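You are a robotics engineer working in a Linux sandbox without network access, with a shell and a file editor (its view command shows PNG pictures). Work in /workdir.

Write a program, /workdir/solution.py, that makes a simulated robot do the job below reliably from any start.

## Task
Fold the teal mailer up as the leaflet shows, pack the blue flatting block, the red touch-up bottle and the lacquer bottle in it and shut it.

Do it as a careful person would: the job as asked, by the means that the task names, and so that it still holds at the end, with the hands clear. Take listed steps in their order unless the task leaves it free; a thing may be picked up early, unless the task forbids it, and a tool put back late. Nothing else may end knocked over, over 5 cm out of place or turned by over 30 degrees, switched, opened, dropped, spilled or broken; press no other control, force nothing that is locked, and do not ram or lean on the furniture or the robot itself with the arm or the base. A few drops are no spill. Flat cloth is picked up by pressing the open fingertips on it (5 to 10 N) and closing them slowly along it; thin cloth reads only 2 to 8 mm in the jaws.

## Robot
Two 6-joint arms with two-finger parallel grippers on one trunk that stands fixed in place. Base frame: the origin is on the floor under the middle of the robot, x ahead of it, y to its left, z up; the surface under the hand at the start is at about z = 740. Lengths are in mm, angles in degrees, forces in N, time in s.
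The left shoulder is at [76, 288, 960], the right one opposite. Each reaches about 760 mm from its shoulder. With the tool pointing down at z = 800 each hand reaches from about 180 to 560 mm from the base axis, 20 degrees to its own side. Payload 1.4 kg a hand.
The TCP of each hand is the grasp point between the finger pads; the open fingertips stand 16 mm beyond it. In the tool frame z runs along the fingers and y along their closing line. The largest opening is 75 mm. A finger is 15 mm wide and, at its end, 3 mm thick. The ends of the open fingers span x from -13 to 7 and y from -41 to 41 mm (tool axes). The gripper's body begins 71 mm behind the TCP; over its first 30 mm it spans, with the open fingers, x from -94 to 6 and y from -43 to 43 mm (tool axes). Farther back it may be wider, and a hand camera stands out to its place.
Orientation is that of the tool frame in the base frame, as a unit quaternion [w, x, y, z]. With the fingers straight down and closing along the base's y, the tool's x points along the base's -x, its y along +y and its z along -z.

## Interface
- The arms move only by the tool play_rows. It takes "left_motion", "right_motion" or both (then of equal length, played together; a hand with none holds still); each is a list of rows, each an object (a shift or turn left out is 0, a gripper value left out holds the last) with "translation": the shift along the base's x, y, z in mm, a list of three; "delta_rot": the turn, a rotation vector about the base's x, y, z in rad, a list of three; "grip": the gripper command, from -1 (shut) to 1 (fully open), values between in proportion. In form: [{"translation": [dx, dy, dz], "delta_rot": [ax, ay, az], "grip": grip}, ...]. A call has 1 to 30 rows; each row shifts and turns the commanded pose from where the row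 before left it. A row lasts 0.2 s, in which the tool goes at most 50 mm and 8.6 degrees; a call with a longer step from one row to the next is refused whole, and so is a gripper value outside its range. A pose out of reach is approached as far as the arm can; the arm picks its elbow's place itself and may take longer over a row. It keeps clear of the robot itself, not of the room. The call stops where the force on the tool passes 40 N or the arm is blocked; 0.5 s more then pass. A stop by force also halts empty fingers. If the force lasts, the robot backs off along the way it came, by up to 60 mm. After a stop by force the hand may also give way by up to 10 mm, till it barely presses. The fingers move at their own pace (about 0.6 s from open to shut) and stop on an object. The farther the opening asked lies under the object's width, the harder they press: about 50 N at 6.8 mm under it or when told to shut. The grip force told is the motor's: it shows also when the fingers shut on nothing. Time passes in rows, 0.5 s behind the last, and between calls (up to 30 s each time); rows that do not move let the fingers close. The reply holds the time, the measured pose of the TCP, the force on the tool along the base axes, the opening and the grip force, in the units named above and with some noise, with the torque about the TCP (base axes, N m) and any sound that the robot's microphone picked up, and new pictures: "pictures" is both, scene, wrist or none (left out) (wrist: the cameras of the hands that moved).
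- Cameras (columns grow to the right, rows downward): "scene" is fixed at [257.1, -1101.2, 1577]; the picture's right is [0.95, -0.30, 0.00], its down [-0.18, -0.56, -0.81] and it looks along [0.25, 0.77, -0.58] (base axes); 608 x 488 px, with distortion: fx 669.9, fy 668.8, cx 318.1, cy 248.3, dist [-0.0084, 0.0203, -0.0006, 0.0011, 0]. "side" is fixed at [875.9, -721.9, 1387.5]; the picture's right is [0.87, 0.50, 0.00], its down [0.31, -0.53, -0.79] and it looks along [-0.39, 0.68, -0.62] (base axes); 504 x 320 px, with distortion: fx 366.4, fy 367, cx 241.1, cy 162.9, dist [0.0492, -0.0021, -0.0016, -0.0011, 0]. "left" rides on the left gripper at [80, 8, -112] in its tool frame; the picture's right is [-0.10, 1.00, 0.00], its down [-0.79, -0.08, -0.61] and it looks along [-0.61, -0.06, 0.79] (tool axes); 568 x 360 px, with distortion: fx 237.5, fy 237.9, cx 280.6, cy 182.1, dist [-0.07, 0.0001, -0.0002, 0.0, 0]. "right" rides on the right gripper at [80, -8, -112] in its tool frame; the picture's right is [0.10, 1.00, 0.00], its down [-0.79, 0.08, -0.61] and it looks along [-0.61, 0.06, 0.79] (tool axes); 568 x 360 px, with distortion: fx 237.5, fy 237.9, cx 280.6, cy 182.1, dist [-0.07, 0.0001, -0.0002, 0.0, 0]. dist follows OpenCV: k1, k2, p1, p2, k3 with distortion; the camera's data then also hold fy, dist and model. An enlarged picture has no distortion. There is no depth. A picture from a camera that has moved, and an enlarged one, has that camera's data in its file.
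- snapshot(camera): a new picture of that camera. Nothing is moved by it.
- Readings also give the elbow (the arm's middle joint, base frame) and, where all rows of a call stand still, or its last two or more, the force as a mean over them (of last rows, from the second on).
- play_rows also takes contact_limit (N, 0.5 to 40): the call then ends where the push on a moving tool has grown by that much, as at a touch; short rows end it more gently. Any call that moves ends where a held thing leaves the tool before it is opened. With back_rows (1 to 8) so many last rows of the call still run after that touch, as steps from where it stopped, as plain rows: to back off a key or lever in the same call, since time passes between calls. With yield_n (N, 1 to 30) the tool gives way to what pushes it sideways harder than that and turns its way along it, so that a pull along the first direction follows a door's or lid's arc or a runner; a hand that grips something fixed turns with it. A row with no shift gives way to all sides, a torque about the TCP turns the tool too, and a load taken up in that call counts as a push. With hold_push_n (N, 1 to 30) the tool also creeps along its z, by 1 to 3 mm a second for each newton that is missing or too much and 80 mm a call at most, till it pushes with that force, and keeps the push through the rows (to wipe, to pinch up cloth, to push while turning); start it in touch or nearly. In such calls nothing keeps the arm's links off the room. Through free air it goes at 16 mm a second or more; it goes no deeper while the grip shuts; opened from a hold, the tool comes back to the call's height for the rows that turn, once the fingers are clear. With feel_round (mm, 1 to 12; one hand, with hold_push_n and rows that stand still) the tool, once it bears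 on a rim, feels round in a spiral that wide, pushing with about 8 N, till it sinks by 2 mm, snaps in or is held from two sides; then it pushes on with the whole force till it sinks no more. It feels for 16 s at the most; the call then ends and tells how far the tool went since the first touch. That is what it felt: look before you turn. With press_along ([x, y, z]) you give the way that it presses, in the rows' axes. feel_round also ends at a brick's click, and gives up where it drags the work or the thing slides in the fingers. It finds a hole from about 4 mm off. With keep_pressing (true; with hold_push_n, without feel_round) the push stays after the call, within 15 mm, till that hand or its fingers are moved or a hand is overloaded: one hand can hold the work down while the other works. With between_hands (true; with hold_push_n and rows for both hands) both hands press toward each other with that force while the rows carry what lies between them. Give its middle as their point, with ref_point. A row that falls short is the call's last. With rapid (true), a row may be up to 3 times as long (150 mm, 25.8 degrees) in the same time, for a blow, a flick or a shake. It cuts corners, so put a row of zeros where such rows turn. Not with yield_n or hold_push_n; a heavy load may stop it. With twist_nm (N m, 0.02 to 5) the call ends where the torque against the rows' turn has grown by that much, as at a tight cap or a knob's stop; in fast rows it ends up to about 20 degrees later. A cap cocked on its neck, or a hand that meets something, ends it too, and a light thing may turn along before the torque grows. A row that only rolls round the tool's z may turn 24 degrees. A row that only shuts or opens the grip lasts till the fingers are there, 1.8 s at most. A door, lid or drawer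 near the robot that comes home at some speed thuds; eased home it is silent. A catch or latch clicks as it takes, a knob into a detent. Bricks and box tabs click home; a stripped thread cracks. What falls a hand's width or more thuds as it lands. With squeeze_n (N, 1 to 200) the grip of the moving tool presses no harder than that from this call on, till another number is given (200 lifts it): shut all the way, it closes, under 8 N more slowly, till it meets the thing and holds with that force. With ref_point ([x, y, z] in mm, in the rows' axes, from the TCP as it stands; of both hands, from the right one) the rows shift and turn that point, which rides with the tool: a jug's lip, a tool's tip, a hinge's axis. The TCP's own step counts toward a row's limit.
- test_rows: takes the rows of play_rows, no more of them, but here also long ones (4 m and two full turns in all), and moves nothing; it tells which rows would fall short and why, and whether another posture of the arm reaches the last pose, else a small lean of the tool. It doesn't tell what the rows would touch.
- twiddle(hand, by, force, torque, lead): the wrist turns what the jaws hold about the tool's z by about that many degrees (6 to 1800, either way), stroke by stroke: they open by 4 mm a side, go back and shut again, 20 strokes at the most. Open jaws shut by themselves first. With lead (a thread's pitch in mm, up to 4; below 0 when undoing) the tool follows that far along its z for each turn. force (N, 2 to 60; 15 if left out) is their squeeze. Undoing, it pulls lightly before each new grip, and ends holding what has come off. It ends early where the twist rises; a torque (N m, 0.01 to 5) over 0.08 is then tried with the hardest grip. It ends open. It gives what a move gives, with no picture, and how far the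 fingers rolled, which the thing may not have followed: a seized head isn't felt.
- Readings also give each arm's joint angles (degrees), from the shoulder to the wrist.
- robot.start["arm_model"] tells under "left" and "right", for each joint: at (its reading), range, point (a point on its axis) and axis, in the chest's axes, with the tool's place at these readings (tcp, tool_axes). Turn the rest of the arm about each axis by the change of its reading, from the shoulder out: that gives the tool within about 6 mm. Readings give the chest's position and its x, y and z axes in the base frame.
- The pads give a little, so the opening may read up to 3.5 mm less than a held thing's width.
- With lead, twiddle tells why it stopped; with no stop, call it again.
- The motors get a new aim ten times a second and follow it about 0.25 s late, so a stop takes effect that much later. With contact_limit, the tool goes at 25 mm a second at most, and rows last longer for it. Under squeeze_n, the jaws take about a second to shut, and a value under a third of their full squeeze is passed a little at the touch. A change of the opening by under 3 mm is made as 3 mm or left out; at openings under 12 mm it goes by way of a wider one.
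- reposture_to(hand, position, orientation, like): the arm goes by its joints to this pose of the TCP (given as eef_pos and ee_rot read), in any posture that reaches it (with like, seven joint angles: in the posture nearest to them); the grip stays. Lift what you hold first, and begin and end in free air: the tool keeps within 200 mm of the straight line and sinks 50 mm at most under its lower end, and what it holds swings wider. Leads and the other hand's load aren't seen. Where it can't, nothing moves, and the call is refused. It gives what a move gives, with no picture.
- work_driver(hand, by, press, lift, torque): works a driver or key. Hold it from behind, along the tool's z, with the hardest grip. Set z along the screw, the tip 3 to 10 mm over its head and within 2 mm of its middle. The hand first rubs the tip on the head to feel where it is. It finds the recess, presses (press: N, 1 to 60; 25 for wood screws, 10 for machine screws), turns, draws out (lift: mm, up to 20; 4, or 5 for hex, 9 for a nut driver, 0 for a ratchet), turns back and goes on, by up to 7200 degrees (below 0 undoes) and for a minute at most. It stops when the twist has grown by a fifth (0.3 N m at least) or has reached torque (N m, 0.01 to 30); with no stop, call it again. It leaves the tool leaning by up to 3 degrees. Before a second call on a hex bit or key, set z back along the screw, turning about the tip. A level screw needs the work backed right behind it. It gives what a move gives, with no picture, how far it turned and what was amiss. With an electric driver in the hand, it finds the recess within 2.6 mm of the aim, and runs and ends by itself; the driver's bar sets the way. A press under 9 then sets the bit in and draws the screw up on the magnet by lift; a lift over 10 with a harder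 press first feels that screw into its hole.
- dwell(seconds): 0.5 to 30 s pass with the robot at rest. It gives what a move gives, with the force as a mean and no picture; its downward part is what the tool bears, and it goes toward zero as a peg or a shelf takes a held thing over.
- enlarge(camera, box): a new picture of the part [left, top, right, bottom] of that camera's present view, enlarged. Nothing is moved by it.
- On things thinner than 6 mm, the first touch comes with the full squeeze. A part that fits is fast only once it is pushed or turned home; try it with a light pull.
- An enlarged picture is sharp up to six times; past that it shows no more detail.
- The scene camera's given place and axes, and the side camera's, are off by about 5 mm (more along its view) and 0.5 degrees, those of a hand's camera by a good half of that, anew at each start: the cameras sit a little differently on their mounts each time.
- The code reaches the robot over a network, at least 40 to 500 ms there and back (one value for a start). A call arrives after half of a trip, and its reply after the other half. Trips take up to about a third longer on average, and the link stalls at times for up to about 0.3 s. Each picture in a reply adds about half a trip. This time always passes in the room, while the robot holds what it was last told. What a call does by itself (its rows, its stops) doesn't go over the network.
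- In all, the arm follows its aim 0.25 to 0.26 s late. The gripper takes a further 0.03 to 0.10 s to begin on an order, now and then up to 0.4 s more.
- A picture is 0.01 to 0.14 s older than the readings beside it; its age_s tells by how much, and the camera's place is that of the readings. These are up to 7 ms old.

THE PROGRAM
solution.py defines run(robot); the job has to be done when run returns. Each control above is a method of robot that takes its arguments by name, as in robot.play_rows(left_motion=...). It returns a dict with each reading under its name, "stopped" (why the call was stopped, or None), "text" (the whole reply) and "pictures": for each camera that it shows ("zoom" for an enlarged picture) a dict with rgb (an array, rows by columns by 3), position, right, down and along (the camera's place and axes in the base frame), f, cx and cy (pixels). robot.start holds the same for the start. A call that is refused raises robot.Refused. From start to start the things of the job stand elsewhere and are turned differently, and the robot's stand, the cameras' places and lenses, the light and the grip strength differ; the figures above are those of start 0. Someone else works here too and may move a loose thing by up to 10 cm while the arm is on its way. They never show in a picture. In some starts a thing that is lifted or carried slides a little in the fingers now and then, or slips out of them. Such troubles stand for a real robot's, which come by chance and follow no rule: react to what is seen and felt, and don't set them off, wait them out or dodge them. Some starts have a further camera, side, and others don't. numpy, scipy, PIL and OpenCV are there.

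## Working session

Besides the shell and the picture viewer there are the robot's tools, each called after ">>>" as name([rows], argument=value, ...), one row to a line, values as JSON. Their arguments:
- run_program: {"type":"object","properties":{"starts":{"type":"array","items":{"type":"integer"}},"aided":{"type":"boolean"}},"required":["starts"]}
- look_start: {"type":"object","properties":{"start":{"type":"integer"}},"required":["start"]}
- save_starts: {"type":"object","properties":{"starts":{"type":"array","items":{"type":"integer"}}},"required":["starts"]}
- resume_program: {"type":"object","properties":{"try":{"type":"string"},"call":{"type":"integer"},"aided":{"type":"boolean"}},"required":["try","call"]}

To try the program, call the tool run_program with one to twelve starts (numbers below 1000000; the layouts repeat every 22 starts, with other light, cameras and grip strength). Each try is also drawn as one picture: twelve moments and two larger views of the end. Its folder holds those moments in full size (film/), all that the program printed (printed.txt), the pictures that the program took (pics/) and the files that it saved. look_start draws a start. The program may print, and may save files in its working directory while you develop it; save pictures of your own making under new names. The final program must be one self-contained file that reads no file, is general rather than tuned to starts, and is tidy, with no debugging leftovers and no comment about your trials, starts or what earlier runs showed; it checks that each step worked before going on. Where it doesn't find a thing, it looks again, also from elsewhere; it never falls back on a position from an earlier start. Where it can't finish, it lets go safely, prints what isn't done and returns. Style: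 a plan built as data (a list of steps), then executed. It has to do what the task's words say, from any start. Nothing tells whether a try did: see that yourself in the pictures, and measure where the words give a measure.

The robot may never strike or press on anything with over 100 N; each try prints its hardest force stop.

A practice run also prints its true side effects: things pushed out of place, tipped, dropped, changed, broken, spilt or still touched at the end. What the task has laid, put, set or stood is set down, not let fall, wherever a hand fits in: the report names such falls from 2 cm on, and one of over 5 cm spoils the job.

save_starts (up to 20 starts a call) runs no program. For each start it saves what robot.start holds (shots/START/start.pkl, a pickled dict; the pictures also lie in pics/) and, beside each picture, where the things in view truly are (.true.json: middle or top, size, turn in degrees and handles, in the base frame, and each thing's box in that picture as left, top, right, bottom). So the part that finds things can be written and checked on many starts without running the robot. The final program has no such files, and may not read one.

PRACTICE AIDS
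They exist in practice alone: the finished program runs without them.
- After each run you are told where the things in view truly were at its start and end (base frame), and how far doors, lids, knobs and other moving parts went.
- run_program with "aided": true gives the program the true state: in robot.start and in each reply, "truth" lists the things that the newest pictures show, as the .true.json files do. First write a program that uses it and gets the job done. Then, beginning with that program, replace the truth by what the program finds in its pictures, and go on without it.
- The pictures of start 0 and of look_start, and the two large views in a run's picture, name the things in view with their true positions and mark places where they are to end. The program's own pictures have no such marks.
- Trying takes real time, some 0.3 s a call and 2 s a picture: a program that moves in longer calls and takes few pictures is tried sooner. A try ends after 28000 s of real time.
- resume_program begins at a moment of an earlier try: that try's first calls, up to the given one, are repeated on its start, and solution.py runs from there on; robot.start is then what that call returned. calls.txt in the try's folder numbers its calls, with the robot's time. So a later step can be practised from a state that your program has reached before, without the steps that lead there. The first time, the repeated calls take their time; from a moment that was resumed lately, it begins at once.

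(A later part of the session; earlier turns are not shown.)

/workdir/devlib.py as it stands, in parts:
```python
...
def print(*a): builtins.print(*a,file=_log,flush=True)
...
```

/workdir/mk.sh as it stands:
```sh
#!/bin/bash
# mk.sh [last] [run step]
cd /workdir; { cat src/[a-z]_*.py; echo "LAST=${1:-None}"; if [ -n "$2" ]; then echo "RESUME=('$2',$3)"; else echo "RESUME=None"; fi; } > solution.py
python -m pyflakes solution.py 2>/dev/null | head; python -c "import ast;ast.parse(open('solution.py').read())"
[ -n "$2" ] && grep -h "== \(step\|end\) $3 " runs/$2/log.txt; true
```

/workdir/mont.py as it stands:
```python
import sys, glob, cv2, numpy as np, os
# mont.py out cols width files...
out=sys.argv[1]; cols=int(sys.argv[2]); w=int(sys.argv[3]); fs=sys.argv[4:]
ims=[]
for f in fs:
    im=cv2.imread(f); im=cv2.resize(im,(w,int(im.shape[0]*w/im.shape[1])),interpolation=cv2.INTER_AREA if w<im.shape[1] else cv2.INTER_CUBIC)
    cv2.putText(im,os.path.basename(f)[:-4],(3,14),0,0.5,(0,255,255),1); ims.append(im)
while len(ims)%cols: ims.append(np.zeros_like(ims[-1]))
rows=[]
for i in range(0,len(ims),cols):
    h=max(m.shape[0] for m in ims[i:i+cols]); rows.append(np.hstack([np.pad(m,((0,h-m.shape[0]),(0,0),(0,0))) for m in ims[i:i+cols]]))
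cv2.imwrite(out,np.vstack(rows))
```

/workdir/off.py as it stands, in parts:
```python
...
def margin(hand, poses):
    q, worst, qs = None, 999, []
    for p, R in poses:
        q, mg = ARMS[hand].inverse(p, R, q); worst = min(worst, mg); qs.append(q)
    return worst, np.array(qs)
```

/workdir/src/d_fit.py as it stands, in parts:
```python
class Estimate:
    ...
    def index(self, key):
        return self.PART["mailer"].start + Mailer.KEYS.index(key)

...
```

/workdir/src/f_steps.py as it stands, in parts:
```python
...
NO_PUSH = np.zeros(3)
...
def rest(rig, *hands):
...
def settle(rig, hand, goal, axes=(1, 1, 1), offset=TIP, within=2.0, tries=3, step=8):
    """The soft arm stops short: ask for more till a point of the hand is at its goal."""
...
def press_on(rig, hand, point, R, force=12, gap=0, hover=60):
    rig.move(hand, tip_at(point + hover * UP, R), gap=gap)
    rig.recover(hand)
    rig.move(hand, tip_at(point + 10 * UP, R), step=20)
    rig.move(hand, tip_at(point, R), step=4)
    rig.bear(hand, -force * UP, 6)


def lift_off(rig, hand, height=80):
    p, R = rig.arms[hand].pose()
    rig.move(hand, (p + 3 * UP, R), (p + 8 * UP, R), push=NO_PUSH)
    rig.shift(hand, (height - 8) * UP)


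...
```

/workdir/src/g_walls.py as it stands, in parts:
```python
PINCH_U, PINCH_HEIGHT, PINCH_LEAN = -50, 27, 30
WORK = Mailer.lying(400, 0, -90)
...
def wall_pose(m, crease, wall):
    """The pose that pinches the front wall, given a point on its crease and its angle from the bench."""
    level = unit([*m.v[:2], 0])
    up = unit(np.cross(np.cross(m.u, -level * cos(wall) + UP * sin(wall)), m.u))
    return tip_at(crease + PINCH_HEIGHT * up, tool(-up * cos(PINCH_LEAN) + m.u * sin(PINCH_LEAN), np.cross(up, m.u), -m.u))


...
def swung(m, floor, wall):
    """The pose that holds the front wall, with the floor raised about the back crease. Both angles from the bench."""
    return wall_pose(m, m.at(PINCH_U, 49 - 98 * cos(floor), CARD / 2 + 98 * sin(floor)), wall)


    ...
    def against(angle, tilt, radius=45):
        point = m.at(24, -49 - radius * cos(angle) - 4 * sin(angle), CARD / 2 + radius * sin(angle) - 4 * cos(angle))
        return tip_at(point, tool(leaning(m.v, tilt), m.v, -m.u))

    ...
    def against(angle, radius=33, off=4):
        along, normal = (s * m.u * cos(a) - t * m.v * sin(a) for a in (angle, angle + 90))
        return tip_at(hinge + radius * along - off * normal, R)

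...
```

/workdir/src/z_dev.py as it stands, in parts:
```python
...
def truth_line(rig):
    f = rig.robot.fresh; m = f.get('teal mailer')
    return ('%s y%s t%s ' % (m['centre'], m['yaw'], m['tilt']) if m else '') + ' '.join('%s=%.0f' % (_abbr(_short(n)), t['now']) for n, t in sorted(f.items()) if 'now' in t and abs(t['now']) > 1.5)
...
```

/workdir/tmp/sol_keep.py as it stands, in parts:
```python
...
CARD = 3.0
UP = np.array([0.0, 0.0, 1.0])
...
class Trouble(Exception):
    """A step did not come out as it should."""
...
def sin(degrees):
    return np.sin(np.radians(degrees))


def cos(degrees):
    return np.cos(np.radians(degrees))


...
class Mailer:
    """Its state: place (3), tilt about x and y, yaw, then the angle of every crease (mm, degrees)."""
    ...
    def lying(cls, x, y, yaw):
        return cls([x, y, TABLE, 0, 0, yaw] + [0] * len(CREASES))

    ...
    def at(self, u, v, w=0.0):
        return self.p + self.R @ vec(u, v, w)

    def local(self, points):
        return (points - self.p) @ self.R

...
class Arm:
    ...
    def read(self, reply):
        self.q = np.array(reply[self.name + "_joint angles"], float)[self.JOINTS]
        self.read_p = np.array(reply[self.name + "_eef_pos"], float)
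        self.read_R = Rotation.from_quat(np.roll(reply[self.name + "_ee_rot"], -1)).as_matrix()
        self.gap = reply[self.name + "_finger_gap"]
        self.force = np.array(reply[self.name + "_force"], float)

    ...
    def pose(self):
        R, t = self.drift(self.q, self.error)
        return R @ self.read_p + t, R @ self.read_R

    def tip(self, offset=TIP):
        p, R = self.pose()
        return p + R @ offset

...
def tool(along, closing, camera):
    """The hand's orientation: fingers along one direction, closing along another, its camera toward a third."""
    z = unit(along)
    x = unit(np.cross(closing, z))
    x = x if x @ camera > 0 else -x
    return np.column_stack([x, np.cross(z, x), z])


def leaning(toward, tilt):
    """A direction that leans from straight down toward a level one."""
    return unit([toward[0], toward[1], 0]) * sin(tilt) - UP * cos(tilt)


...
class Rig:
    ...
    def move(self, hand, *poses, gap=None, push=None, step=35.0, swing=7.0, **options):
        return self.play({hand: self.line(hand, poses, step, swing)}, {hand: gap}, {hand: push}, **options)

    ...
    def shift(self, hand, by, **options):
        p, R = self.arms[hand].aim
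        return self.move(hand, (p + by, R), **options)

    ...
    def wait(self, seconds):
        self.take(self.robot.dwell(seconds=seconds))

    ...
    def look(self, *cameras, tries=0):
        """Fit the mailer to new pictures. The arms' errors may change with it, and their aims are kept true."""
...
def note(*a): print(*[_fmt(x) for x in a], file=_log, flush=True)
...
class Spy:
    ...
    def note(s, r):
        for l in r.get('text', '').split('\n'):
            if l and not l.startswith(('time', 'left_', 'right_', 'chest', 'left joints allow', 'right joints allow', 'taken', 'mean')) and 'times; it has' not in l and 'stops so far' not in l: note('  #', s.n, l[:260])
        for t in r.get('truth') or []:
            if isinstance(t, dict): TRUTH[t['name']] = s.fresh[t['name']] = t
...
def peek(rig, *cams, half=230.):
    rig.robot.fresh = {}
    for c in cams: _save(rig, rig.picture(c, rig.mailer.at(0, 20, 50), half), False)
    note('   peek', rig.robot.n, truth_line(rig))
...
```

```bash
cd /workdir && cat src/g_walls.py src/y_exp.py src/z_dev.py off.py
```

```text
PINCH_U, PINCH_HEIGHT, PINCH_LEAN = -50, 27, 30
WORK = Mailer.lying(400, 0, -90)


def pinch(rig, hand, closing=(), what="card"):
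    """Shut the fingers, on the way through some poses, and check that they hold one thickness of card."""
    arm = rig.arms[hand]
    rig.play({hand: rig.line(hand, closing, 6) + [closing[-1] if closing else arm.aim] * 4}, {hand: 0})
    note("pinch", arm.gap)
    if not 1 < arm.gap < 5:
        raise Trouble(f"the {hand} hand missed the {what}")


def draw_back(rig, hand, by=60):
    rig.shift(hand, -by * rig.arms[hand].aim[1][:, 2], step=15)


def lift_blank(rig):
    """Pressing on the overhang tips the blank up, so that the right hand gets a finger under the end of a side wall."""
    m, left = rig.mailer, rig.arms["left"]
    spot = m.at(-45, -105, CARD)
    R = tool(leaning(TOWARD_ROBOT, np.clip((228 - spot[0]) / 1.8, 0, 33)), m.v, -m.u)
    side = tool(leaning(-m.u, 62), UP, -m.v)

    def under(u, gap, height=7):
        return tip_at(m.at(u, 12, height), side, lower_tip(side, gap))

    rig.move("right", under(250, 44, 70), under(240, 44, 15), gap=44)
    press_on(rig, "left", vec(rig.edge + 14, spot[1], spot[2]), R, 5)
    level = left.tip()[2]
    rig.move("left", tip_at(vec(rig.edge + 14, spot[1], level + 14), R), tip_at(vec(*spot[:2], level + 14), R), push=NO_PUSH, step=12)
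    settle(rig, "left", spot, (1, 1, 0))
    rig.shift("left", -14 * UP, step=4)
    settle(rig, "left", vec(0, 0, level - 0.3 * (rig.edge - left.tip()[0])), (0, 0, 1), within=1.2, tries=5, step=3)
    note("seesaw", level, left.tip(), rig.edge, left.force)
    rig.move("right", under(236, 44), step=5)
    settle(rig, "right", m.at(236, 12, 7), offset=lower_tip(side, 44))
    rig.move("right", under(195, 44), step=8)
    pinch(rig, "right", [under(195, 3, 10)], "side wall")
    rig.shift("left", -14 * R[:, 2], step=5)
    draw_back(rig, "left", 110)
    rest(rig, "left")
    to = Mailer.lying(425, 0, -90)
    pitch = turn(-to.u, 18)
    R = to.R @ m.R.T @ side
    rig.move("right", tip_at(to.at(190, 12, 22), R), tip_at(to.at(190, 12, 40), pitch @ R), step=15, swing=4)
    rig.known.suppose({"x": (425, 8), "y": (0, 8), "z": (TABLE + 22, 8), "tilt x": (0, 4), "tilt y": (18, 4), "yaw": (-90, 4),
                       "back": (8, 4), "lid": (7, 4), "right outer": (8, 6), "right top": (10, 5), "right inner": (10, 5),
                       "left outer": (0, 4), "front": (0, 2)})
    rig.move("left", watching(left, to.at(-20, -40, 30), 300, 20, 60))
    rig.look("left", "scene", tries=40)


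def wall_pose(m, crease, wall):
    """The pose that pinches the front wall, given a point on its crease and its angle from the bench."""
    level = unit([*m.v[:2], 0])
    up = unit(np.cross(np.cross(m.u, -level * cos(wall) + UP * sin(wall)), m.u))
    return tip_at(crease + PINCH_HEIGHT * up, tool(-up * cos(PINCH_LEAN) + m.u * sin(PINCH_LEAN), np.cross(up, m.u), -m.u))


def take_front(rig):
    m = rig.mailer
    tip = m.on("front", PINCH_U, -49 - PINCH_HEIGHT)
    R = wall_pose(m, tip, 38)[1]
    rig.move("left", tip_at(tip - 65 * R[:, 2] + 40 * UP, R), tip_at(tip - 65 * R[:, 2], R), gap=56)
    rig.move("left", tip_at(tip, R), step=12)
    pinch(rig, "left", what="front wall")
    rig.grip("right", 40)
    draw_back(rig, "right", 28)
    rig.move("right", tip_at(m.on("right inner", 245, 12) + 110 * UP, tool(leaning(-m.u, 35), m.v + UP, -m.u)))


def swung(m, floor, wall):
    """The pose that holds the front wall, with the floor raised about the back crease. Both angles from the bench."""
    return wall_pose(m, m.at(PINCH_U, 49 - 98 * cos(floor), CARD / 2 + 98 * sin(floor)), wall)


def fold_back(rig):
    """Crease the back wall: it stays on the bench while the floor is swung over it by the front wall."""
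    m, arm = Mailer.lying(342, -5, -77), rig.arms["left"]
    rig.move("left", swung(m, 22, 55), step=15, swing=4)
    press_on(rig, "right", m.at(50, 180, CARD), tool(leaning(-m.u + 0.2 * m.v, 35), m.v, -m.u), 14)
    for floor, wall in ((40, 58), (65, 72), (90, 88), (120, 104)):
        along = -m.v * cos(floor) + UP * sin(floor)
        rig.move("left", swung(m, floor, wall), step=9, swing=5, push=3 * np.cross(along, m.u) - 2.5 * along)
    note(m.local(rig.arms["right"].tip())), peek(rig, "right")
    lift_off(rig, "right", 20)
    rig.shift("right", 90 * m.u + 15 * m.v + 110 * UP)
    peek(rig, "right")
    rig.move("left", swung(m, 142, 116), step=6, push=-5 * UP)
    settle(rig, "left", swung(m, 140, 116)[0], (0, 0, 1), np.zeros(3), tries=2, step=4)
    note(m.local(arm.pose()[0]), m.local(swung(m, 140, 116)[0]), arm.force), peek(rig, "right", "scene")
    rig.wait(25)
    rig.move("left", swung(m, 115, 103), swung(m, 85, 85), step=12, push=NO_PUSH)
    m = WORK
    rig.move("left", swung(m, 45, 55), swung(m, 15, 50), swung(m, 0, 55), swung(m, 0, 104), step=15)
    rig.move("left", swung(m, 0, 54), step=15)
    rig.grip("left", 24)
    draw_back(rig, "left", 70)
    rig.known.suppose({key: (0, 0) for key in Mailer.KEYS})
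    rig.known.suppose({"x": (m["x"], 8), "y": (m["y"], 8), "z": (TABLE, 0), "yaw": (-90, 3), "front": (48, 8), "back": (76, 8), "lid": (0, 4)})
    rig.look("left", "right", "scene", tries=40)


def survey(rig, *hands, tries=30):
    """Draw the hands back to where their cameras see the whole mailer, and look."""
    hands = hands or HANDS
    poses = {hand: watching(rig.arms[hand], rig.mailer.at(-30 * OUTWARD[hand], 0, 45), 330, 5, 15) for hand in hands}
    rig.play({hand: rig.line(hand, [pose]) for hand, pose in poses.items()})
    for hand in hands:
        rig.recover(hand)
    rig.look(*hands, "scene", tries=tries)


def moved(rig, by=5, **creases):
    """The mailer may have slid, and these creases are thought to rest at (angle, spread)."""
    rig.known.loosen(["x", "y"], by)
    rig.known.loosen(["yaw"], by / 2)
    rig.known.suppose({key.replace("_", " "): guess for key, guess in creases.items()})


def fold_front(rig):
    """Push the front wall well past upright, so that it springs back to about upright."""
    m = rig.mailer

    def against(angle, tilt, radius=45):
        point = m.at(24, -49 - radius * cos(angle) - 4 * sin(angle), CARD / 2 + radius * sin(angle) - 4 * cos(angle))
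        return tip_at(point, tool(leaning(m.v, tilt), m.v, -m.u))

    start = against(22, 35, 62)
    rig.move("left", (start[0] + 70 * UP, start[1]), start, gap=0)
    press_on(rig, "right", m.at(35, 17, CARD), tool(leaning(-m.u, 35), m.v, m.u), 16, hover=90)
    note(m.local(rig.arms["right"].tip()))
    rig.move("left", against(45, 35, 48), against(70, 35), against(90, 38), step=8, push=3.5 * m.v)
    rig.move("left", against(115, 44), against(141, 50), step=6, push=5 * leaning(m.v, 42))
    settle(rig, "left", against(139, 50)[0], offset=np.zeros(3), tries=2, step=4)
    note(m.local(rig.arms["left"].tip()), rig.arms["left"].force, m.local(rig.arms["right"].tip())), peek(rig, "left", "scene")
    rig.wait(25)
    rig.move("left", against(110, 44), against(80, 38), against(55, 35, 70), step=12, push=NO_PUSH)
    rig.shift("left", 90 * UP)
    lift_off(rig, "right", 100)
    moved(rig, front=(82, 6), back=(None, 3))
    survey(rig)


def hold_pose(m, hand, lean=30):
    """The pose that pinches the upright front wall, from the hand's own side."""
    inward = m.u * OUTWARD[hand]
    up = m.R[:, 2]
    return tip_at(m.at(-38 * OUTWARD[hand], -49, 27), tool(-up * cos(lean) + inward * sin(lean), m.v, -inward))


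def hold_front(rig, hand):
    m = rig.mailer
    p, R = hold_pose(m, hand)
    out = -m.v * 35 * cos(m["front"])
    rig.move(hand, (p + out + 75 * UP, R), gap=40)
    rig.move(hand, (p + out, R), step=12)
    settle(rig, hand, p + out, offset=np.zeros(3))
    pinch(rig, hand, [(p, R)], "front wall")
    rig.bear(hand, -10 * UP)
    moved(rig, 3, front=(90, 2))


def let_go(rig, hand):
    rig.bear(hand, NO_PUSH, 3)
    rig.grip(hand, 36)
    rig.shift(hand, 75 * UP, step=15)


def fold_ear(rig, hand, wall):
    m, name, s, t = rig.mailer, f"{hand} {wall} ear", -OUTWARD[hand], 1 if wall == "back" else -1
    R = tool(leaning(-s * m.u, 40), m.v, UP)
    hinge = m.at(82.4 * s, t * (49 + 20 * cos(m[wall])), 17)

    def against(angle, radius=33, off=4):
        along, normal = (s * m.u * cos(a) - t * m.v * sin(a) for a in (angle, angle + 90))
        return tip_at(hinge + radius * along - off * normal, R)

    def push(angle):
        return 2 * (s * m.u * cos(angle + 90) - t * m.v * sin(angle + 90))

    p = against(0, 33, 24)[0]
    rig.move(hand, (p + 45 * s * m.u + 90 * UP, R), (p + 45 * s * m.u + 10 * UP, R), gap=0)
    rig.move(hand, (p, R), step=15)
    settle(rig, hand, p, offset=np.zeros(3), within=3)
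    for angle in (30, 60, 90, 120, 148):
        rig.move(hand, against(angle - 15), against(angle), step=6, push=push(angle))
        if angle in (60, 120): note(angle, m.local(rig.arms[hand].tip()), m.local(against(angle)[0] + R @ TIP)), peek(rig, hand)
    settle(rig, hand, against(148)[0], offset=np.zeros(3), tries=2, step=4)
    note(m.local(rig.arms[hand].tip()), m.local(against(148)[0] + R @ TIP), m.local(rig.arms[OTHER[hand]].tip())), peek(rig, hand)
    rig.wait(10)
    rig.move(hand, against(120), against(90), against(55, 36), step=10, push=NO_PUSH)
    rig.shift(hand, 40 * s * m.u + 90 * UP)
    moved(rig, 3, **{name: (80, 10), wall: (None, 4)})
    survey(rig, hand)


def aided_start(rig):
    t = TRUTH['teal mailer']
    for k, v, s in (('x', t['centre'][0], 5), ('y', t['centre'][1], 5), ('z', 740, 0), ('yaw', t['yaw'], 1)): rig.known.expect(k, v, s)
    rest(rig); rig.look('scene')
def aided_move(rig, name, hand, to):
    t = TRUTH[name]; P = vec(*t['centre']); arm = rig.arms[hand]; to = vec(*to, P[2])
    R = reaching(arm, P, 15)
    if 'block' in name: R = tool(-UP, heading(t['yaw'] + 90), TOWARD_ROBOT)
    rig.move(hand, (P + 80 * UP, R), gap=75); rig.move(hand, (P + 12 * UP, R), step=15); rig.grip(hand, 0, squeeze_n=20)
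    rig.move(hand, (P + 30 * UP, R), (to + 30 * UP, R)); rig.move(hand, (to + 10 * UP, R), step=6); rig.grip(hand, 75, squeeze_n=200); rig.shift(hand, 90 * UP)
def trust(rig): rig.known.trust_cameras(); rig.loud = 1
def dev_plan():
    return [(aided_start,), (calibrate, True), (aided_move, 'blue flatting block', 'right', (530, -390)), (aided_move, 'red touch-up bottle', 'left', (480, 400)),
            (trust,), (find_bench_edge,), (turn_blank,), (overhang_front,), (lift_blank,), (take_front,), (fold_back,), (fold_front,),
            (hold_front, "right"), (fold_ear, "left", "front"), (fold_ear, "left", "back"), (let_go, "right")]
# ---------------------------------------------------------------- DEV ONLY
import os, pickle, traceback
np.set_printoptions(precision=1, suppress=True, linewidth=220, legacy='1.25')
_log = open('log.txt', 'w'); TRUTH = {}
def _fmt(x):
    if isinstance(x, (float, np.floating)): return '%.2f' % x if abs(x) < 2 else '%.1f' % x
    if isinstance(x, (list, tuple)): return '[' + ' '.join(_fmt(y) for y in x) + ']'
    if isinstance(x, dict): return '{' + ' '.join(f'{k}:{_fmt(v)}' for k, v in x.items()) + '}'
    return ' '.join(str(x).split())
def note(*a): print(*[_fmt(x) for x in a], file=_log, flush=True)
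def _short(n):
    n = n[12:].replace(' wall top', ' top').replace(' wall', '').replace('lid wing', 'wing').replace(' flap', ''); return n
class Spy:
    def __init__(s, robot, n=0): s.r = robot; s.n = n; s.start = robot.start; s.Refused = robot.Refused; s.fresh = {}; s.note(robot.start)
    def note(s, r):
        for l in r.get('text', '').split('\n'):
            if l and not l.startswith(('time', 'left_', 'right_', 'chest', 'left joints allow', 'right joints allow', 'taken', 'mean')) and 'times; it has' not in l and 'stops so far' not in l: note('  #', s.n, l[:260])
        for t in r.get('truth') or []:
            if isinstance(t, dict): TRUTH[t['name']] = s.fresh[t['name']] = t
    def __getattr__(s, name):
        def call(**k):
            s.n += 1
            try: r = getattr(s.r, name)(**k)
            except s.Refused as e: note('  # REFUSED', s.n, str(e)[:260]); raise
            s.note(r); s.last = r; return r
        return call
def _abbr(n): return ''.join(w[0] for w in n.split()).upper() if ' ' in n else n
def truth_line(rig):
    f = rig.robot.fresh; m = f.get('teal mailer')
    return ('%s y%s t%s ' % (m['centre'], m['yaw'], m['tilt']) if m else '') + ' '.join('%s=%.0f' % (_abbr(_short(n)), t['now']) for n, t in sorted(f.items()) if 'now' in t and abs(t['now']) > 1.5)
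def _save(rig, v, overlay):
    k = 1.0 if v.size[0] > 560 else 1.2
    im = cv2.resize(v.image[..., ::-1].clip(0, 255).astype(np.uint8), None, fx=k, fy=k)
    if overlay:
        e = expected_edges(rig.mailer.frames(), v); d, ok = find_edges(v, e, 3)
        for p, o in zip(e['pixel'], ok): cv2.circle(im, (round(k * p[0]), round(k * p[1])), 1, (0, 255, 255) if o else (0, 0, 255), -1)
    cv2.imwrite('v%03d_%s.jpg' % (rig.robot.n, v.name), im)
def _keep(rig, views, before=None):
    arms = rig.arms
    pickle.dump(dict(views=views, x=before or (rig.known.x, rig.known.cov), truth=dict(rig.robot.fresh), arms=arms), open('k%03d.pkl' % rig.robot.n, 'wb'))
def peek(rig, *cams, half=230.):
    rig.robot.fresh = {}
    for c in cams: _save(rig, rig.picture(c, rig.mailer.at(0, 20, 50), half), False)
    note('   peek', rig.robot.n, truth_line(rig))
_look = Rig.look
def _dev_look(rig, *cams, **k):
    rig.robot.fresh = {}; views = _look(rig, *cams, **k); m = rig.mailer
    if getattr(rig, 'loud', 0):
        for v in views: _save(rig, v, True)
        note('   look', rig.robot.n, rig.shares, m.state[:6], ' '.join('%s=%.0f' % (_abbr(n), m[n]) for n in CREASES if abs(m[n]) > 1.5), '| true', truth_line(rig))
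    return views
Rig.look = _dev_look
def _dump(rig, name):
    r, rig.robot = rig.robot, None
    import copyreg, io
    class P(pickle.Pickler):
        def reducer_override(s, o):
            if type(o) in (Rig, Arm, Estimate, View, Mailer): return (object.__new__, (object,)) if 0 else (dict, (), None, None, iter([('__cls__', type(o).__name__)] + list(vars(o).items())))
            return NotImplemented
    P(open(name, 'wb')).dump((rig, r.n, TRUTH)); rig.robot = r
def _revive(o, seen):
    if id(o) in seen: return seen[id(o)]
    if isinstance(o, dict):
        if '__cls__' in o:
            x = seen[id(o)] = object.__new__(globals()[o['__cls__']]); vars(x).update({k: _revive(v, seen) for k, v in o.items() if k != '__cls__'}); return x
        x = seen[id(o)] = {}; x.update({k: _revive(v, seen) for k, v in o.items()}); return x
    if isinstance(o, list): return [_revive(v, seen) for v in o]
    return o
def run(robot):
    first = 0
    if RESUME:
        first = RESUME[1]; d, n, t = pickle.load(open('../%s/ck%d.pkl' % RESUME, 'rb')); rig = _revive(d, {}); TRUTH.update(t); rig.robot = Spy(robot, n); [vars(a).setdefault('push', np.zeros(3)) for a in rig.arms.values()]
    else: rig = Rig(Spy(robot))
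    plan = dev_plan()
    try:
        for i, (step, *args) in list(enumerate(plan))[first:LAST]:
            note('== step', i, step.__name__, args, 'call', rig.robot.n); _dump(rig, 'ck%d.pkl' % i); step(rig, *args)
        note('== end', i + 1, 'call', rig.robot.n); _dump(rig, 'ck%d.pkl' % (i + 1))
    except Exception: note(traceback.format_exc()[-900:])
import glob, pickle
exec(''.join(open(f).read() for f in sorted(glob.glob('/workdir/src/[a-x]_*.py'))))
np.set_printoptions(precision=1, suppress=True, linewidth=200, legacy='1.25')
START = pickle.load(open('/workdir/shots/8/start.pkl', 'rb'))
ARMS = {h: Arm(h, START) for h in HANDS}
def blank(x, y, yaw, **k):
    s = np.zeros(len(Mailer.KEYS)); s[[0, 1, 2, 5]] = x, y, TABLE, yaw
    for key, v in k.items(): s[Mailer.KEYS.index(key.replace('_', ' '))] = v
    return Mailer(s)
def margin(hand, poses):
    q, worst, qs = None, 999, []
    for p, R in poses:
        q, mg = ARMS[hand].inverse(p, R, q); worst = min(worst, mg); qs.append(q)
    return worst, np.array(qs)
```

View /workdir/tmp/leaf.png

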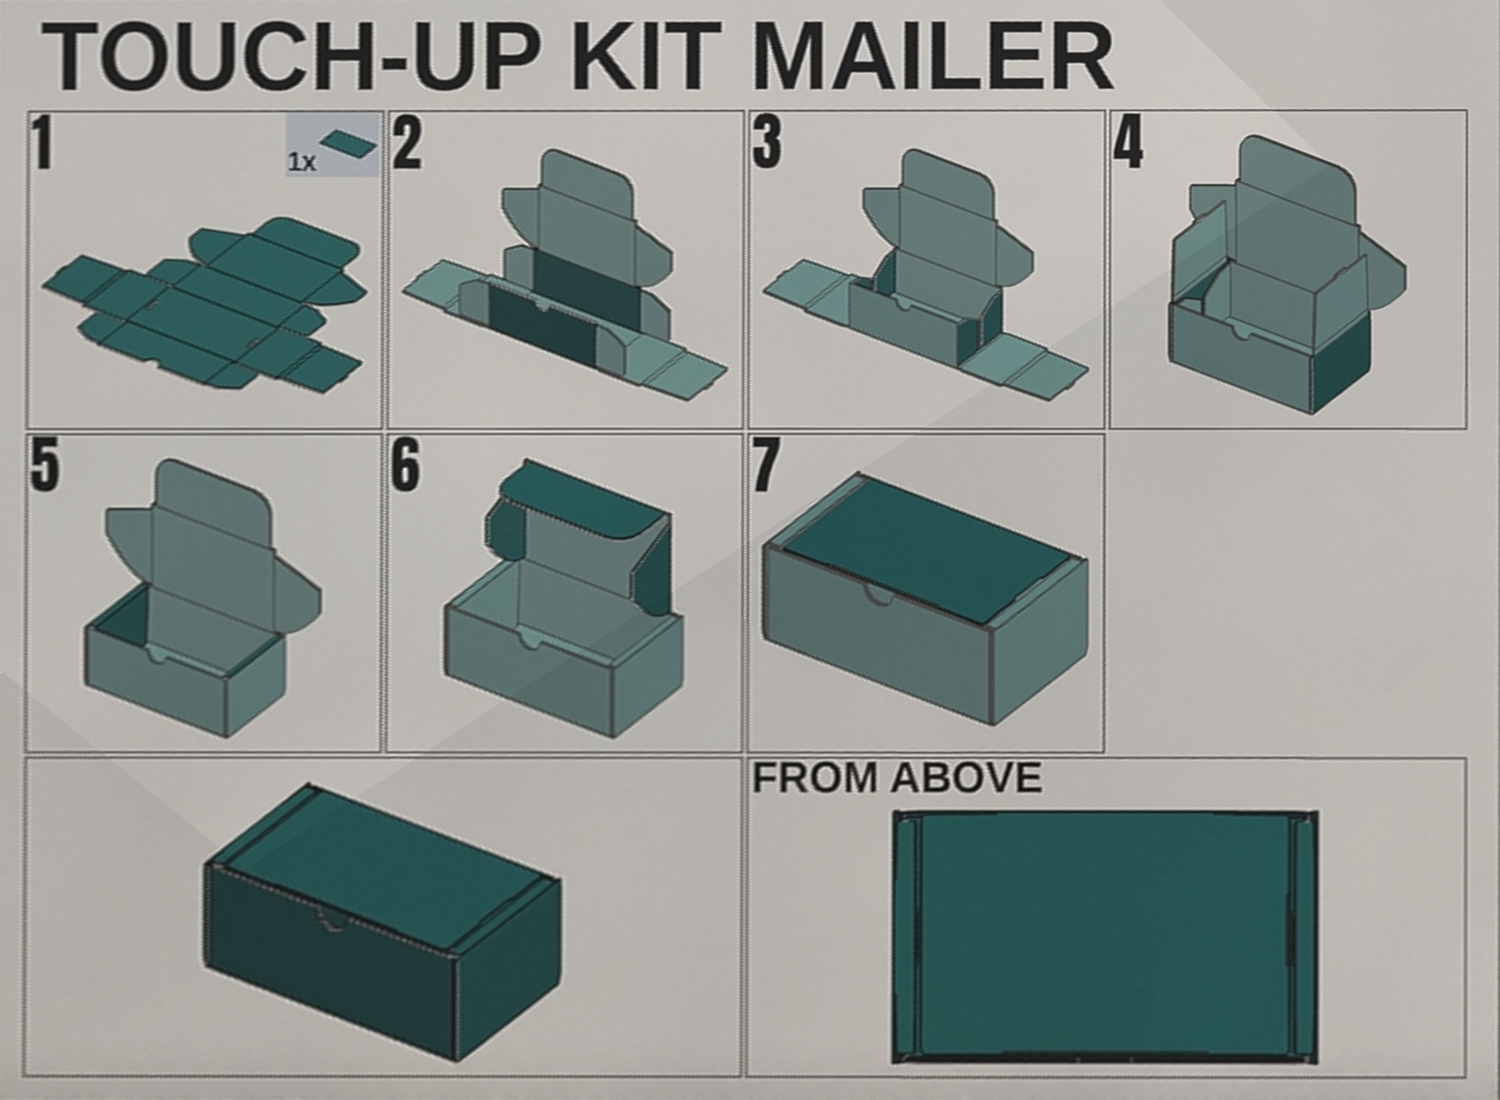

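```bash
cd /workdir && W=260 T=60 ./lg 1; ls runs/043_start8 runs/043_start8/film
```

```text
--- 043_start8
== step 9 take_front [] call 126
pinch 2.1
== step 10 fold_back [] call 132
[ 51.8 176.1 0.3]
peek 142 [425.0, 12.0, 789.0] y-77.0 t109 back=108 front=-4 RO=2
peek 146 [430.0, 15.0, 789.0] y-77.0 t109 back=109 front=-5 RO=2
[-56.4 152.7 103.7] [-58. 142. 101.2] [2.1 0.2 9.8]
peek 151 [451.0, 20.0, 776.0] y-76.0 t138 back=137 front=-23 LO=-3
look 160 [0.07 0.05 0.00] [377.9 9.3 740. 0. 0. -91.9] front=37 back=78 | true [309.0, 17.0, 788.0] y-86.0 t111 back=110 front=-59 lid=8
== step 11 fold_front [] call 160
[36.1 14.6 2.8]
[ 38.6 -15.2 44.4] [-16.2 -1.7 14.2] [47.1 54.7 2.9]
peek 171 [411.0, -92.0, 765.0] y-85.0 t29 back=43 front=6 LO=6 lid=8 RO=7
look 180 [0.02 0.04 0.03] [378.9 13.1 740. -0. 0. -94.2] front=82 back=81 lid=3 | true [345.0, 96.0, 859.0] y-54.0 t90 back=66 RFE=-14 RO=-4
== step 12 hold_front [right] call 180
pinch 0.00
Traceback (most recent call last): File "solution.py", line 1190, in run note('== step', i, step.__name__, args, 'call', rig.robot.n); _dump(rig, 'ck%d.pkl' % i); step(rig, *args) ~~~~^^^^^^^^^^^^ File "solution.py", line 1060, in hold_front pinch(rig, hand, [
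runs/043_start8:
calls.txt
ck10.pkl
ck11.pkl
ck12.pkl
ck9.pkl
film
film.png
log.txt
pics
printed.txt
solution.py
v142_right.jpg
v146_right.jpg
v150_right.jpg
v151_scene.jpg
v160_left.jpg
v160_right.jpg
v160_scene.jpg
v170_left.jpg
v171_scene.jpg
v180_left.jpg
v180_right.jpg
v180_scene.jpg

runs/043_start8/film:
00_135s.png
01_144s.png
02_152s.png
03_170s.png
04_182s.png
05_193s.png
06_204s.png
07_215s.png
08_249s.png
09_279s.png
10_308s.png
11_324s.png
```

```bash
cd /workdir && python - <<'E'
import re
s=open('src/g_walls.py').read()
s=s.replace('''def swung(m, floor, wall):
    """The pose that holds the front wall, with the floor raised about the back crease. Both angles from the bench."""
    return wall_pose(m, m.at(PINCH_U, 49 - 98 * cos(floor), CARD / 2 + 98 * sin(floor)), wall)''','''def swung(m, floor, wall, lift=0):
    """The pose that holds the front wall, with the floor raised about the back crease. Both angles from the bench."""
    return wall_pose(m, m.at(PINCH_U, 49 - 98 * cos(floor), CARD / 2 + 98 * sin(floor) + lift), wall)''')
s=s.replace('''    rig.move("left", swung(m, 115, 103), swung(m, 85, 85), step=12, push=NO_PUSH)
    m = WORK
    rig.move("left", swung(m, 45, 55), swung(m, 15, 50), swung(m, 0, 55), swung(m, 0, 104), step=15)''','''    rig.move("left", swung(m, 120, 106, 10), swung(m, 100, 92, 20), swung(m, 80, 75, 20), step=12, push=NO_PUSH)
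    m = WORK
    rig.move("left", swung(m, 45, 50, 18), swung(m, 15, 45, 8), swung(m, 0, 55), swung(m, 0, 104), step=15)''')
open('src/g_walls.py','w').write(s)
s=open('src/z_dev.py').read()
s=s.replace("""'| true', truth_line(rig))
""","""'| true', truth_line(rig))
        if max(rig.shares) < 0.3: raise Trouble('lost')
""")
open('src/z_dev.py','w').write(s)
E
./mk.sh 12 043_start8 10
```

```text
== step 10 fold_back [] call 132
```

>>> resume_program(try="043_start8", call=132, aided=true)

```text
start 8: the program ran to its end; ended at 315 s after 50 calls; force stops 0; side effects: kit box front is still touched; kit box flap is still touched; picture: runs/044_start8/film.png
truly, at the start (base frame, mm): teal mailer middle [442.0, 18.0, 741.0], turned 162.0 degrees; blue flatting block middle [456.0, -307.0, 750.0], turned -114.0 degrees; teal mailer inside top [440.0, 15.0, 743.0], turned 162.0 degrees; red touch-up bottle middle [403.0, 218.0, 760.0], turned 129.0 degrees; lacquer bottle middle [560.0, 326.0, 760.0], turned -149.0 degrees; teal mailer right lid wing middle [298.0, -103.0, 741.0], turned to 0.0 degrees (shut 90.0, open 0.0); teal mailer right back ear middle [318.0, -25.0, 741.0], turned to 0.0 degrees (shut 90.0, open 0.0); teal mailer right front ear middle [368.0, 127.0, 741.0], turned to -0.0 degrees (shut 90.0, open 0.0); teal mailer lid middle [391.0, -135.0, 741.0], turned to -0.0 degrees (shut 90.0, open 0.0); teal mailer back wall middle [416.0, -59.0, 741.0], turned to -0.0 degrees (shut 90.0, open 0.0); teal mailer tuck flap middle [367.0, -207.0, 741.0], turned to -0.0 degrees (shut 90.0, open 0.0); teal mailer right wall top middle [295.0, 67.0, 741.0], turned to -0.0 degrees (shut 90.0, open 0.0); teal mailer right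 outer wall middle [329.0, 56.0, 741.0], turned to -0.0 degrees (shut 90.0, open 0.0); teal mailer right inner wall middle [262.0, 78.0, 741.0], turned to -0.0 degrees (shut 90.0, open 0.0); teal mailer front wall middle [467.0, 95.0, 741.0], turned to 0.0 degrees (shut 90.0, open 0.0); teal mailer left lid wing middle [484.0, -165.0, 741.0], turned to 0.0 degrees (shut 90.0, open 0.0)
truly, at the end (base frame, mm): teal mailer middle [449.0, 8.0, 742.0], turned -121.0 degrees; blue flatting block middle [541.0, -392.0, 750.0], turned -115.0 degrees; teal mailer inside top [453.0, 6.0, 743.0], turned -121.0 degrees; red touch-up bottle middle [478.0, 411.0, 760.0], turned 129.0 degrees; lacquer bottle middle [560.0, 326.0, 760.0], turned -149.0 degrees; teal mailer right lid wing middle [411.0, -83.0, 847.0], turned to 1.3 degrees (shut 90.0, open 0.0); teal mailer front wall middle [409.0, 32.0, 774.0], turned to 93.3 degrees (shut 90.0, open 0.0); teal mailer lid middle [461.0, 1.0, 848.0], turned to 3.5 degrees (shut 90.0, open 0.0); teal mailer right front ear middle [353.0, -56.0, 773.0], turned to -8.9 degrees (shut 90.0, open 0.0); teal mailer tuck flap middle [437.0, 15.0, 919.0], turned to 0.7 degrees (shut 90.0, open 0.0); teal mailer right back ear middle [432.0, -102.0, 771.0], turned to -1.4 degrees (shut 90.0, open 0.0); teal mailer back wall middle [483.0, -12.0, 773.0], turned to 107.1 degrees (shut 90.0, open 0.0); teal mailer left front ear middle [459.0, 123.0, 773.0], turned to -8.9 degrees (shut 90.0, open 0.0); teal mailer right outer wall middle [389.0, -94.0, 743.0], turned to 2.6 degrees (shut 90.0, open 0.0); teal mailer left lid wing middle [510.0, 86.0, 847.0], turned to 1.1 degrees (shut 90.0, open 0.0); teal mailer right wall top middle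 [371.0, -125.0, 745.0], turned to -0.4 degrees (shut 90.0, open 0.0)
truly, parts that move: teal mailer right lid wing turns from 90 (shut) to 0 (open) degrees: 0 at the start, -0.3 to 2.6 on the way, 1.3 at the end; teal mailer right back ear turns from 90 (shut) to 0 (open) degrees: 0 at the start, -1.6 to 0.2 on the way, -1.4 at the end; teal mailer right front ear turns from 90 (shut) to 0 (open) degrees: -0 at the start, -21 to 0.5 on the way, -8.9 at the end; teal mailer lid turns from 90 (shut) to 0 (open) degrees: -0 at the start, -0 to 15 on the way, 3.5 at the end; teal mailer back wall turns from 90 (shut) to 0 (open) degrees: -0 at the start, -0 to 137.1 on the way, 107.1 at the end; teal mailer tuck flap turns from 90 (shut) to 0 (open) degrees: -0 at the start, -0 to 1.2 on the way, 0.7 at the end; teal mailer right wall top turns from 90 (shut) to 0 (open) degrees: -0 at the start, -0.5 to -0 on the way, -0.4 at the end; teal mailer right outer wall turns from 90 (shut) to 0 (open) degrees: -0 at the start, -0 to 12.8 on the way, 2.6 at the end
```

```bash
cd /workdir && ./lg; ls runs/044*/*.jpg
```

```text
--- 044_start8
== step 10 fold_back [] call 132
[ 51.4 175.5 0.4]
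peek 142 [424.0, 12.0, 789.0] y-77.0 t108 back=108 front=-4 RO=2
peek 146 [427.0, 13.0, 788.0] y-77.0 t110 back=109 front=-5 RO=2
[-56.5 150.8 104.2] [-58. 142. 101.2] [0.8 0.9 9.5]
peek 151 [448.0, 19.0, 776.0] y-76.0 t137 back=137 front=-22 LO=-3
look 160 [0.80 0.63 0.27] [405. -1.4 740. 0. 0. -89.3] front=48 back=70 | true [415.0, 2.0, 741.0] y-89.0 t0 back=70 front=48
== step 11 fold_front [] call 160
[41.8 17.9 -0.5]
# 168 left hand out of reach, approached as far as the arm can: row 4 (row 4: the arm would meet the other arm; short by 3.0 mm and 0.0 degrees)
# 169 left hand out of reach, approached as far as the arm can: row 1 (row 1: the arm would meet the other arm; short by 4.0 mm and 0.0 degrees)
[ 18.7 -27.5 31.3] [-9.3 2.1 6.7] [45.6 28.7 -0.2]
peek 171 [412.0, 12.0, 741.0] y-103.0 t0 back=114 front=143 LFE=-14 lid=2 RFE=-14 RO=2
# 173 left hand out of reach, approached as far as the arm can: row 1 (row 1: the arm would meet the other arm; short by 9.0 mm and 3.0 degrees)
# 174 left hand out of reach, approached as far as the arm can: row 1 (row 1: the arm would meet the other arm; short by 31.0 mm and 0.0 degrees)
# 177 left hand out of reach, approached as far as the arm can: row 4 (row 4: the arm would meet the other arm; short by 13.0 mm and 4.0 degrees)
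# 177 right hand out of reach, approached as far as the arm can: row 4 (row 4: the arm would meet the other arm; short by 12.0 mm and 4.0 degrees)
# 177 stopped in row 4 (left hand): the arm was blocked (hand on something outside); the commanded pose is now the measured one
look 182 [0.09 0.05 0.02] [399. -5.5 740. 0. 0. -91.6] front=84 back=70 | true [449.0, 8.0, 742.0] y-121.0 t0 back=107 front=93 LFE=-9 lid=4 RFE=-9 RO=3
Traceback (most recent call last): File "solution.py", line 1191, in run note('== step', i, step.__name__, args, 'call', rig.robot.n); _dump(rig, 'ck%d.pkl' % i); step(rig, *args) ~~~~^^^^^^^^^^^^ File "solution.py", line 1043, in fold_front survey(r
runs/044_start8/v142_right.jpg
runs/044_start8/v146_right.jpg
runs/044_start8/v150_right.jpg
runs/044_start8/v151_scene.jpg
runs/044_start8/v160_left.jpg
runs/044_start8/v160_right.jpg
runs/044_start8/v160_scene.jpg
runs/044_start8/v170_left.jpg
runs/044_start8/v171_scene.jpg
runs/044_start8/v182_left.jpg
runs/044_start8/v182_right.jpg
runs/044_start8/v182_scene.jpg
```

```bash
cd /workdir && python mont.py tmp/m.png 2 700 runs/044_start8/v160_left.jpg runs/044_start8/v160_scene.jpg runs/044_start8/v170_left.jpg runs/044_start8/v171_scene.jpg
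```

```text
(no output)
```

View /workdir/tmp/m.png

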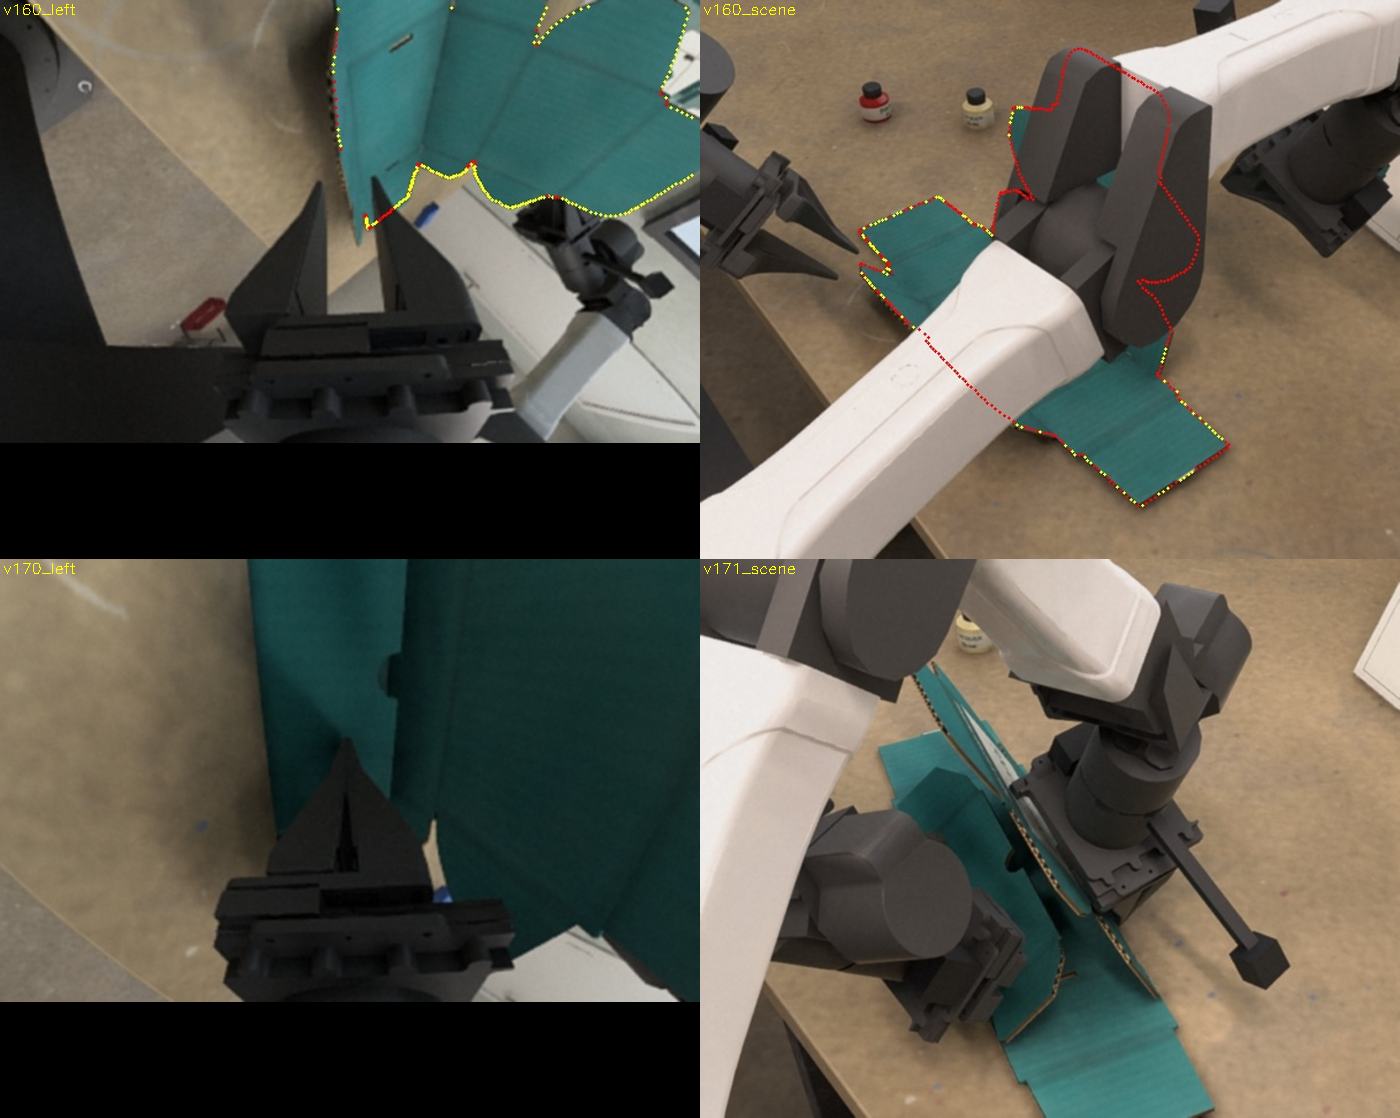

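```bash
cd /workdir
cat > tmp/t.py <<'E'
exec(open('/workdir/off.py').read())
for yaw in (-77,-65):
  for x in (342,300,270,240):
    m=Mailer.lying(x,-5,yaw)
    print(yaw,x,[(f,w,round(margin('left',[swung(m,90,88),swung(m,120,104),swung(m,f,w)])[0])) for f,w in ((142,116),(158,116),(158,125),(158,135),(158,145))])
E
python tmp/t.py
```

```text
-77 342 [(142, 116, 13), (158, 116, 12), (158, 125, -90), (158, 135, -90), (158, 145, -90)]
-77 300 [(142, 116, 25), (158, 116, 26), (158, 125, 9), (158, 135, -90), (158, 145, -90)]
-77 270 [(142, 116, 31), (158, 116, 33), (158, 125, 18), (158, 135, -1), (158, 145, -90)]
-77 240 [(142, 116, 37), (158, 116, 39), (158, 125, 26), (158, 135, 10), (158, 145, -11)]
-65 342 [(142, 116, 33), (158, 116, 34), (158, 125, 20), (158, 135, -3), (158, 145, -90)]
-65 300 [(142, 116, 41), (158, 116, 43), (158, 125, 31), (158, 135, 15), (158, 145, -5)]
-65 270 [(142, 116, 45), (158, 116, 45), (158, 125, 37), (158, 135, 23), (158, 145, 6)]
-65 240 [(142, 116, 40), (158, 116, 40), (158, 125, 40), (158, 135, 30), (158, 145, 14)]
```

```bash
cd /workdir && python - <<'E'
s=open('src/g_walls.py').read()
a=s.index('    note(m.local(rig.arms["right"].tip())), peek(rig, "right")\n')
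b=s.index('    m = WORK\n')
s=s[:a]+'''    lift_off(rig, "right", 20)
    rig.shift("right", 110 * m.u + 15 * m.v + 110 * UP)
    rest(rig, "right")
    rig.move("left", swung(m, 135, 113), step=6, push=-3 * UP)
    m = Mailer.lying(300, -25, -65)
    rig.move("left", swung(m, 137, 116), step=10)
    rig.move("left", swung(m, 160, 134), step=5, push=-6 * UP)
    settle(rig, "left", swung(m, 159, 134)[0], (0, 0, 1), np.zeros(3), tries=2, step=4)
    note(m.local(arm.pose()[0]), m.local(swung(m, 159, 134)[0]), arm.force), peek(rig, "scene")
    rig.wait(30)
    rig.wait(30)
    rig.move("left", swung(m, 140, 120, 4), swung(m, 120, 106, 12), swung(m, 100, 92, 20), swung(m, 80, 75, 20), step=12, push=NO_PUSH)
'''+s[b:]
s=s.replace('''    rig.look("left", "right", "scene", tries=40)


def survey''','''    survey(rig)


def survey''')
s=s.replace('"back": (76, 8)','"back": (82, 8)')
s=s.replace('''        point = m.at(24, -49''','''        point = m.at(-5, -49''').replace("tool(leaning(m.v, tilt), m.v, -m.u))","tool(leaning(m.v + 0.3 * m.u, tilt), m.v, -m.u))")
s=s.replace('''press_on(rig, "right", m.at(35, 17, CARD), tool(leaning(-m.u, 35), m.v, m.u), 16, hover=90)''','''press_on(rig, "right", m.at(48, 22, CARD), tool(leaning(-m.u + 0.1 * m.v, 40), m.v, m.u), 16, hover=90)''')
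s=s.replace("against(115, 44), against(141, 50), step=6, push=5 * leaning(m.v, 42))","against(115, 44), against(135, 48), against(154, 50), step=6, push=6 * leaning(m.v, 30))")
s=s.replace("against(139, 50)[0]","against(152, 50)[0]")
s=s.replace('''rig.move("left", against(110, 44), against(80, 38)''','''rig.move("left", against(135, 48), against(110, 44), against(80, 38)''')
open('src/g_walls.py','w').write(s)
E
./mk.sh 12 043_start8 10
```

```text
== step 10 fold_back [] call 132
```

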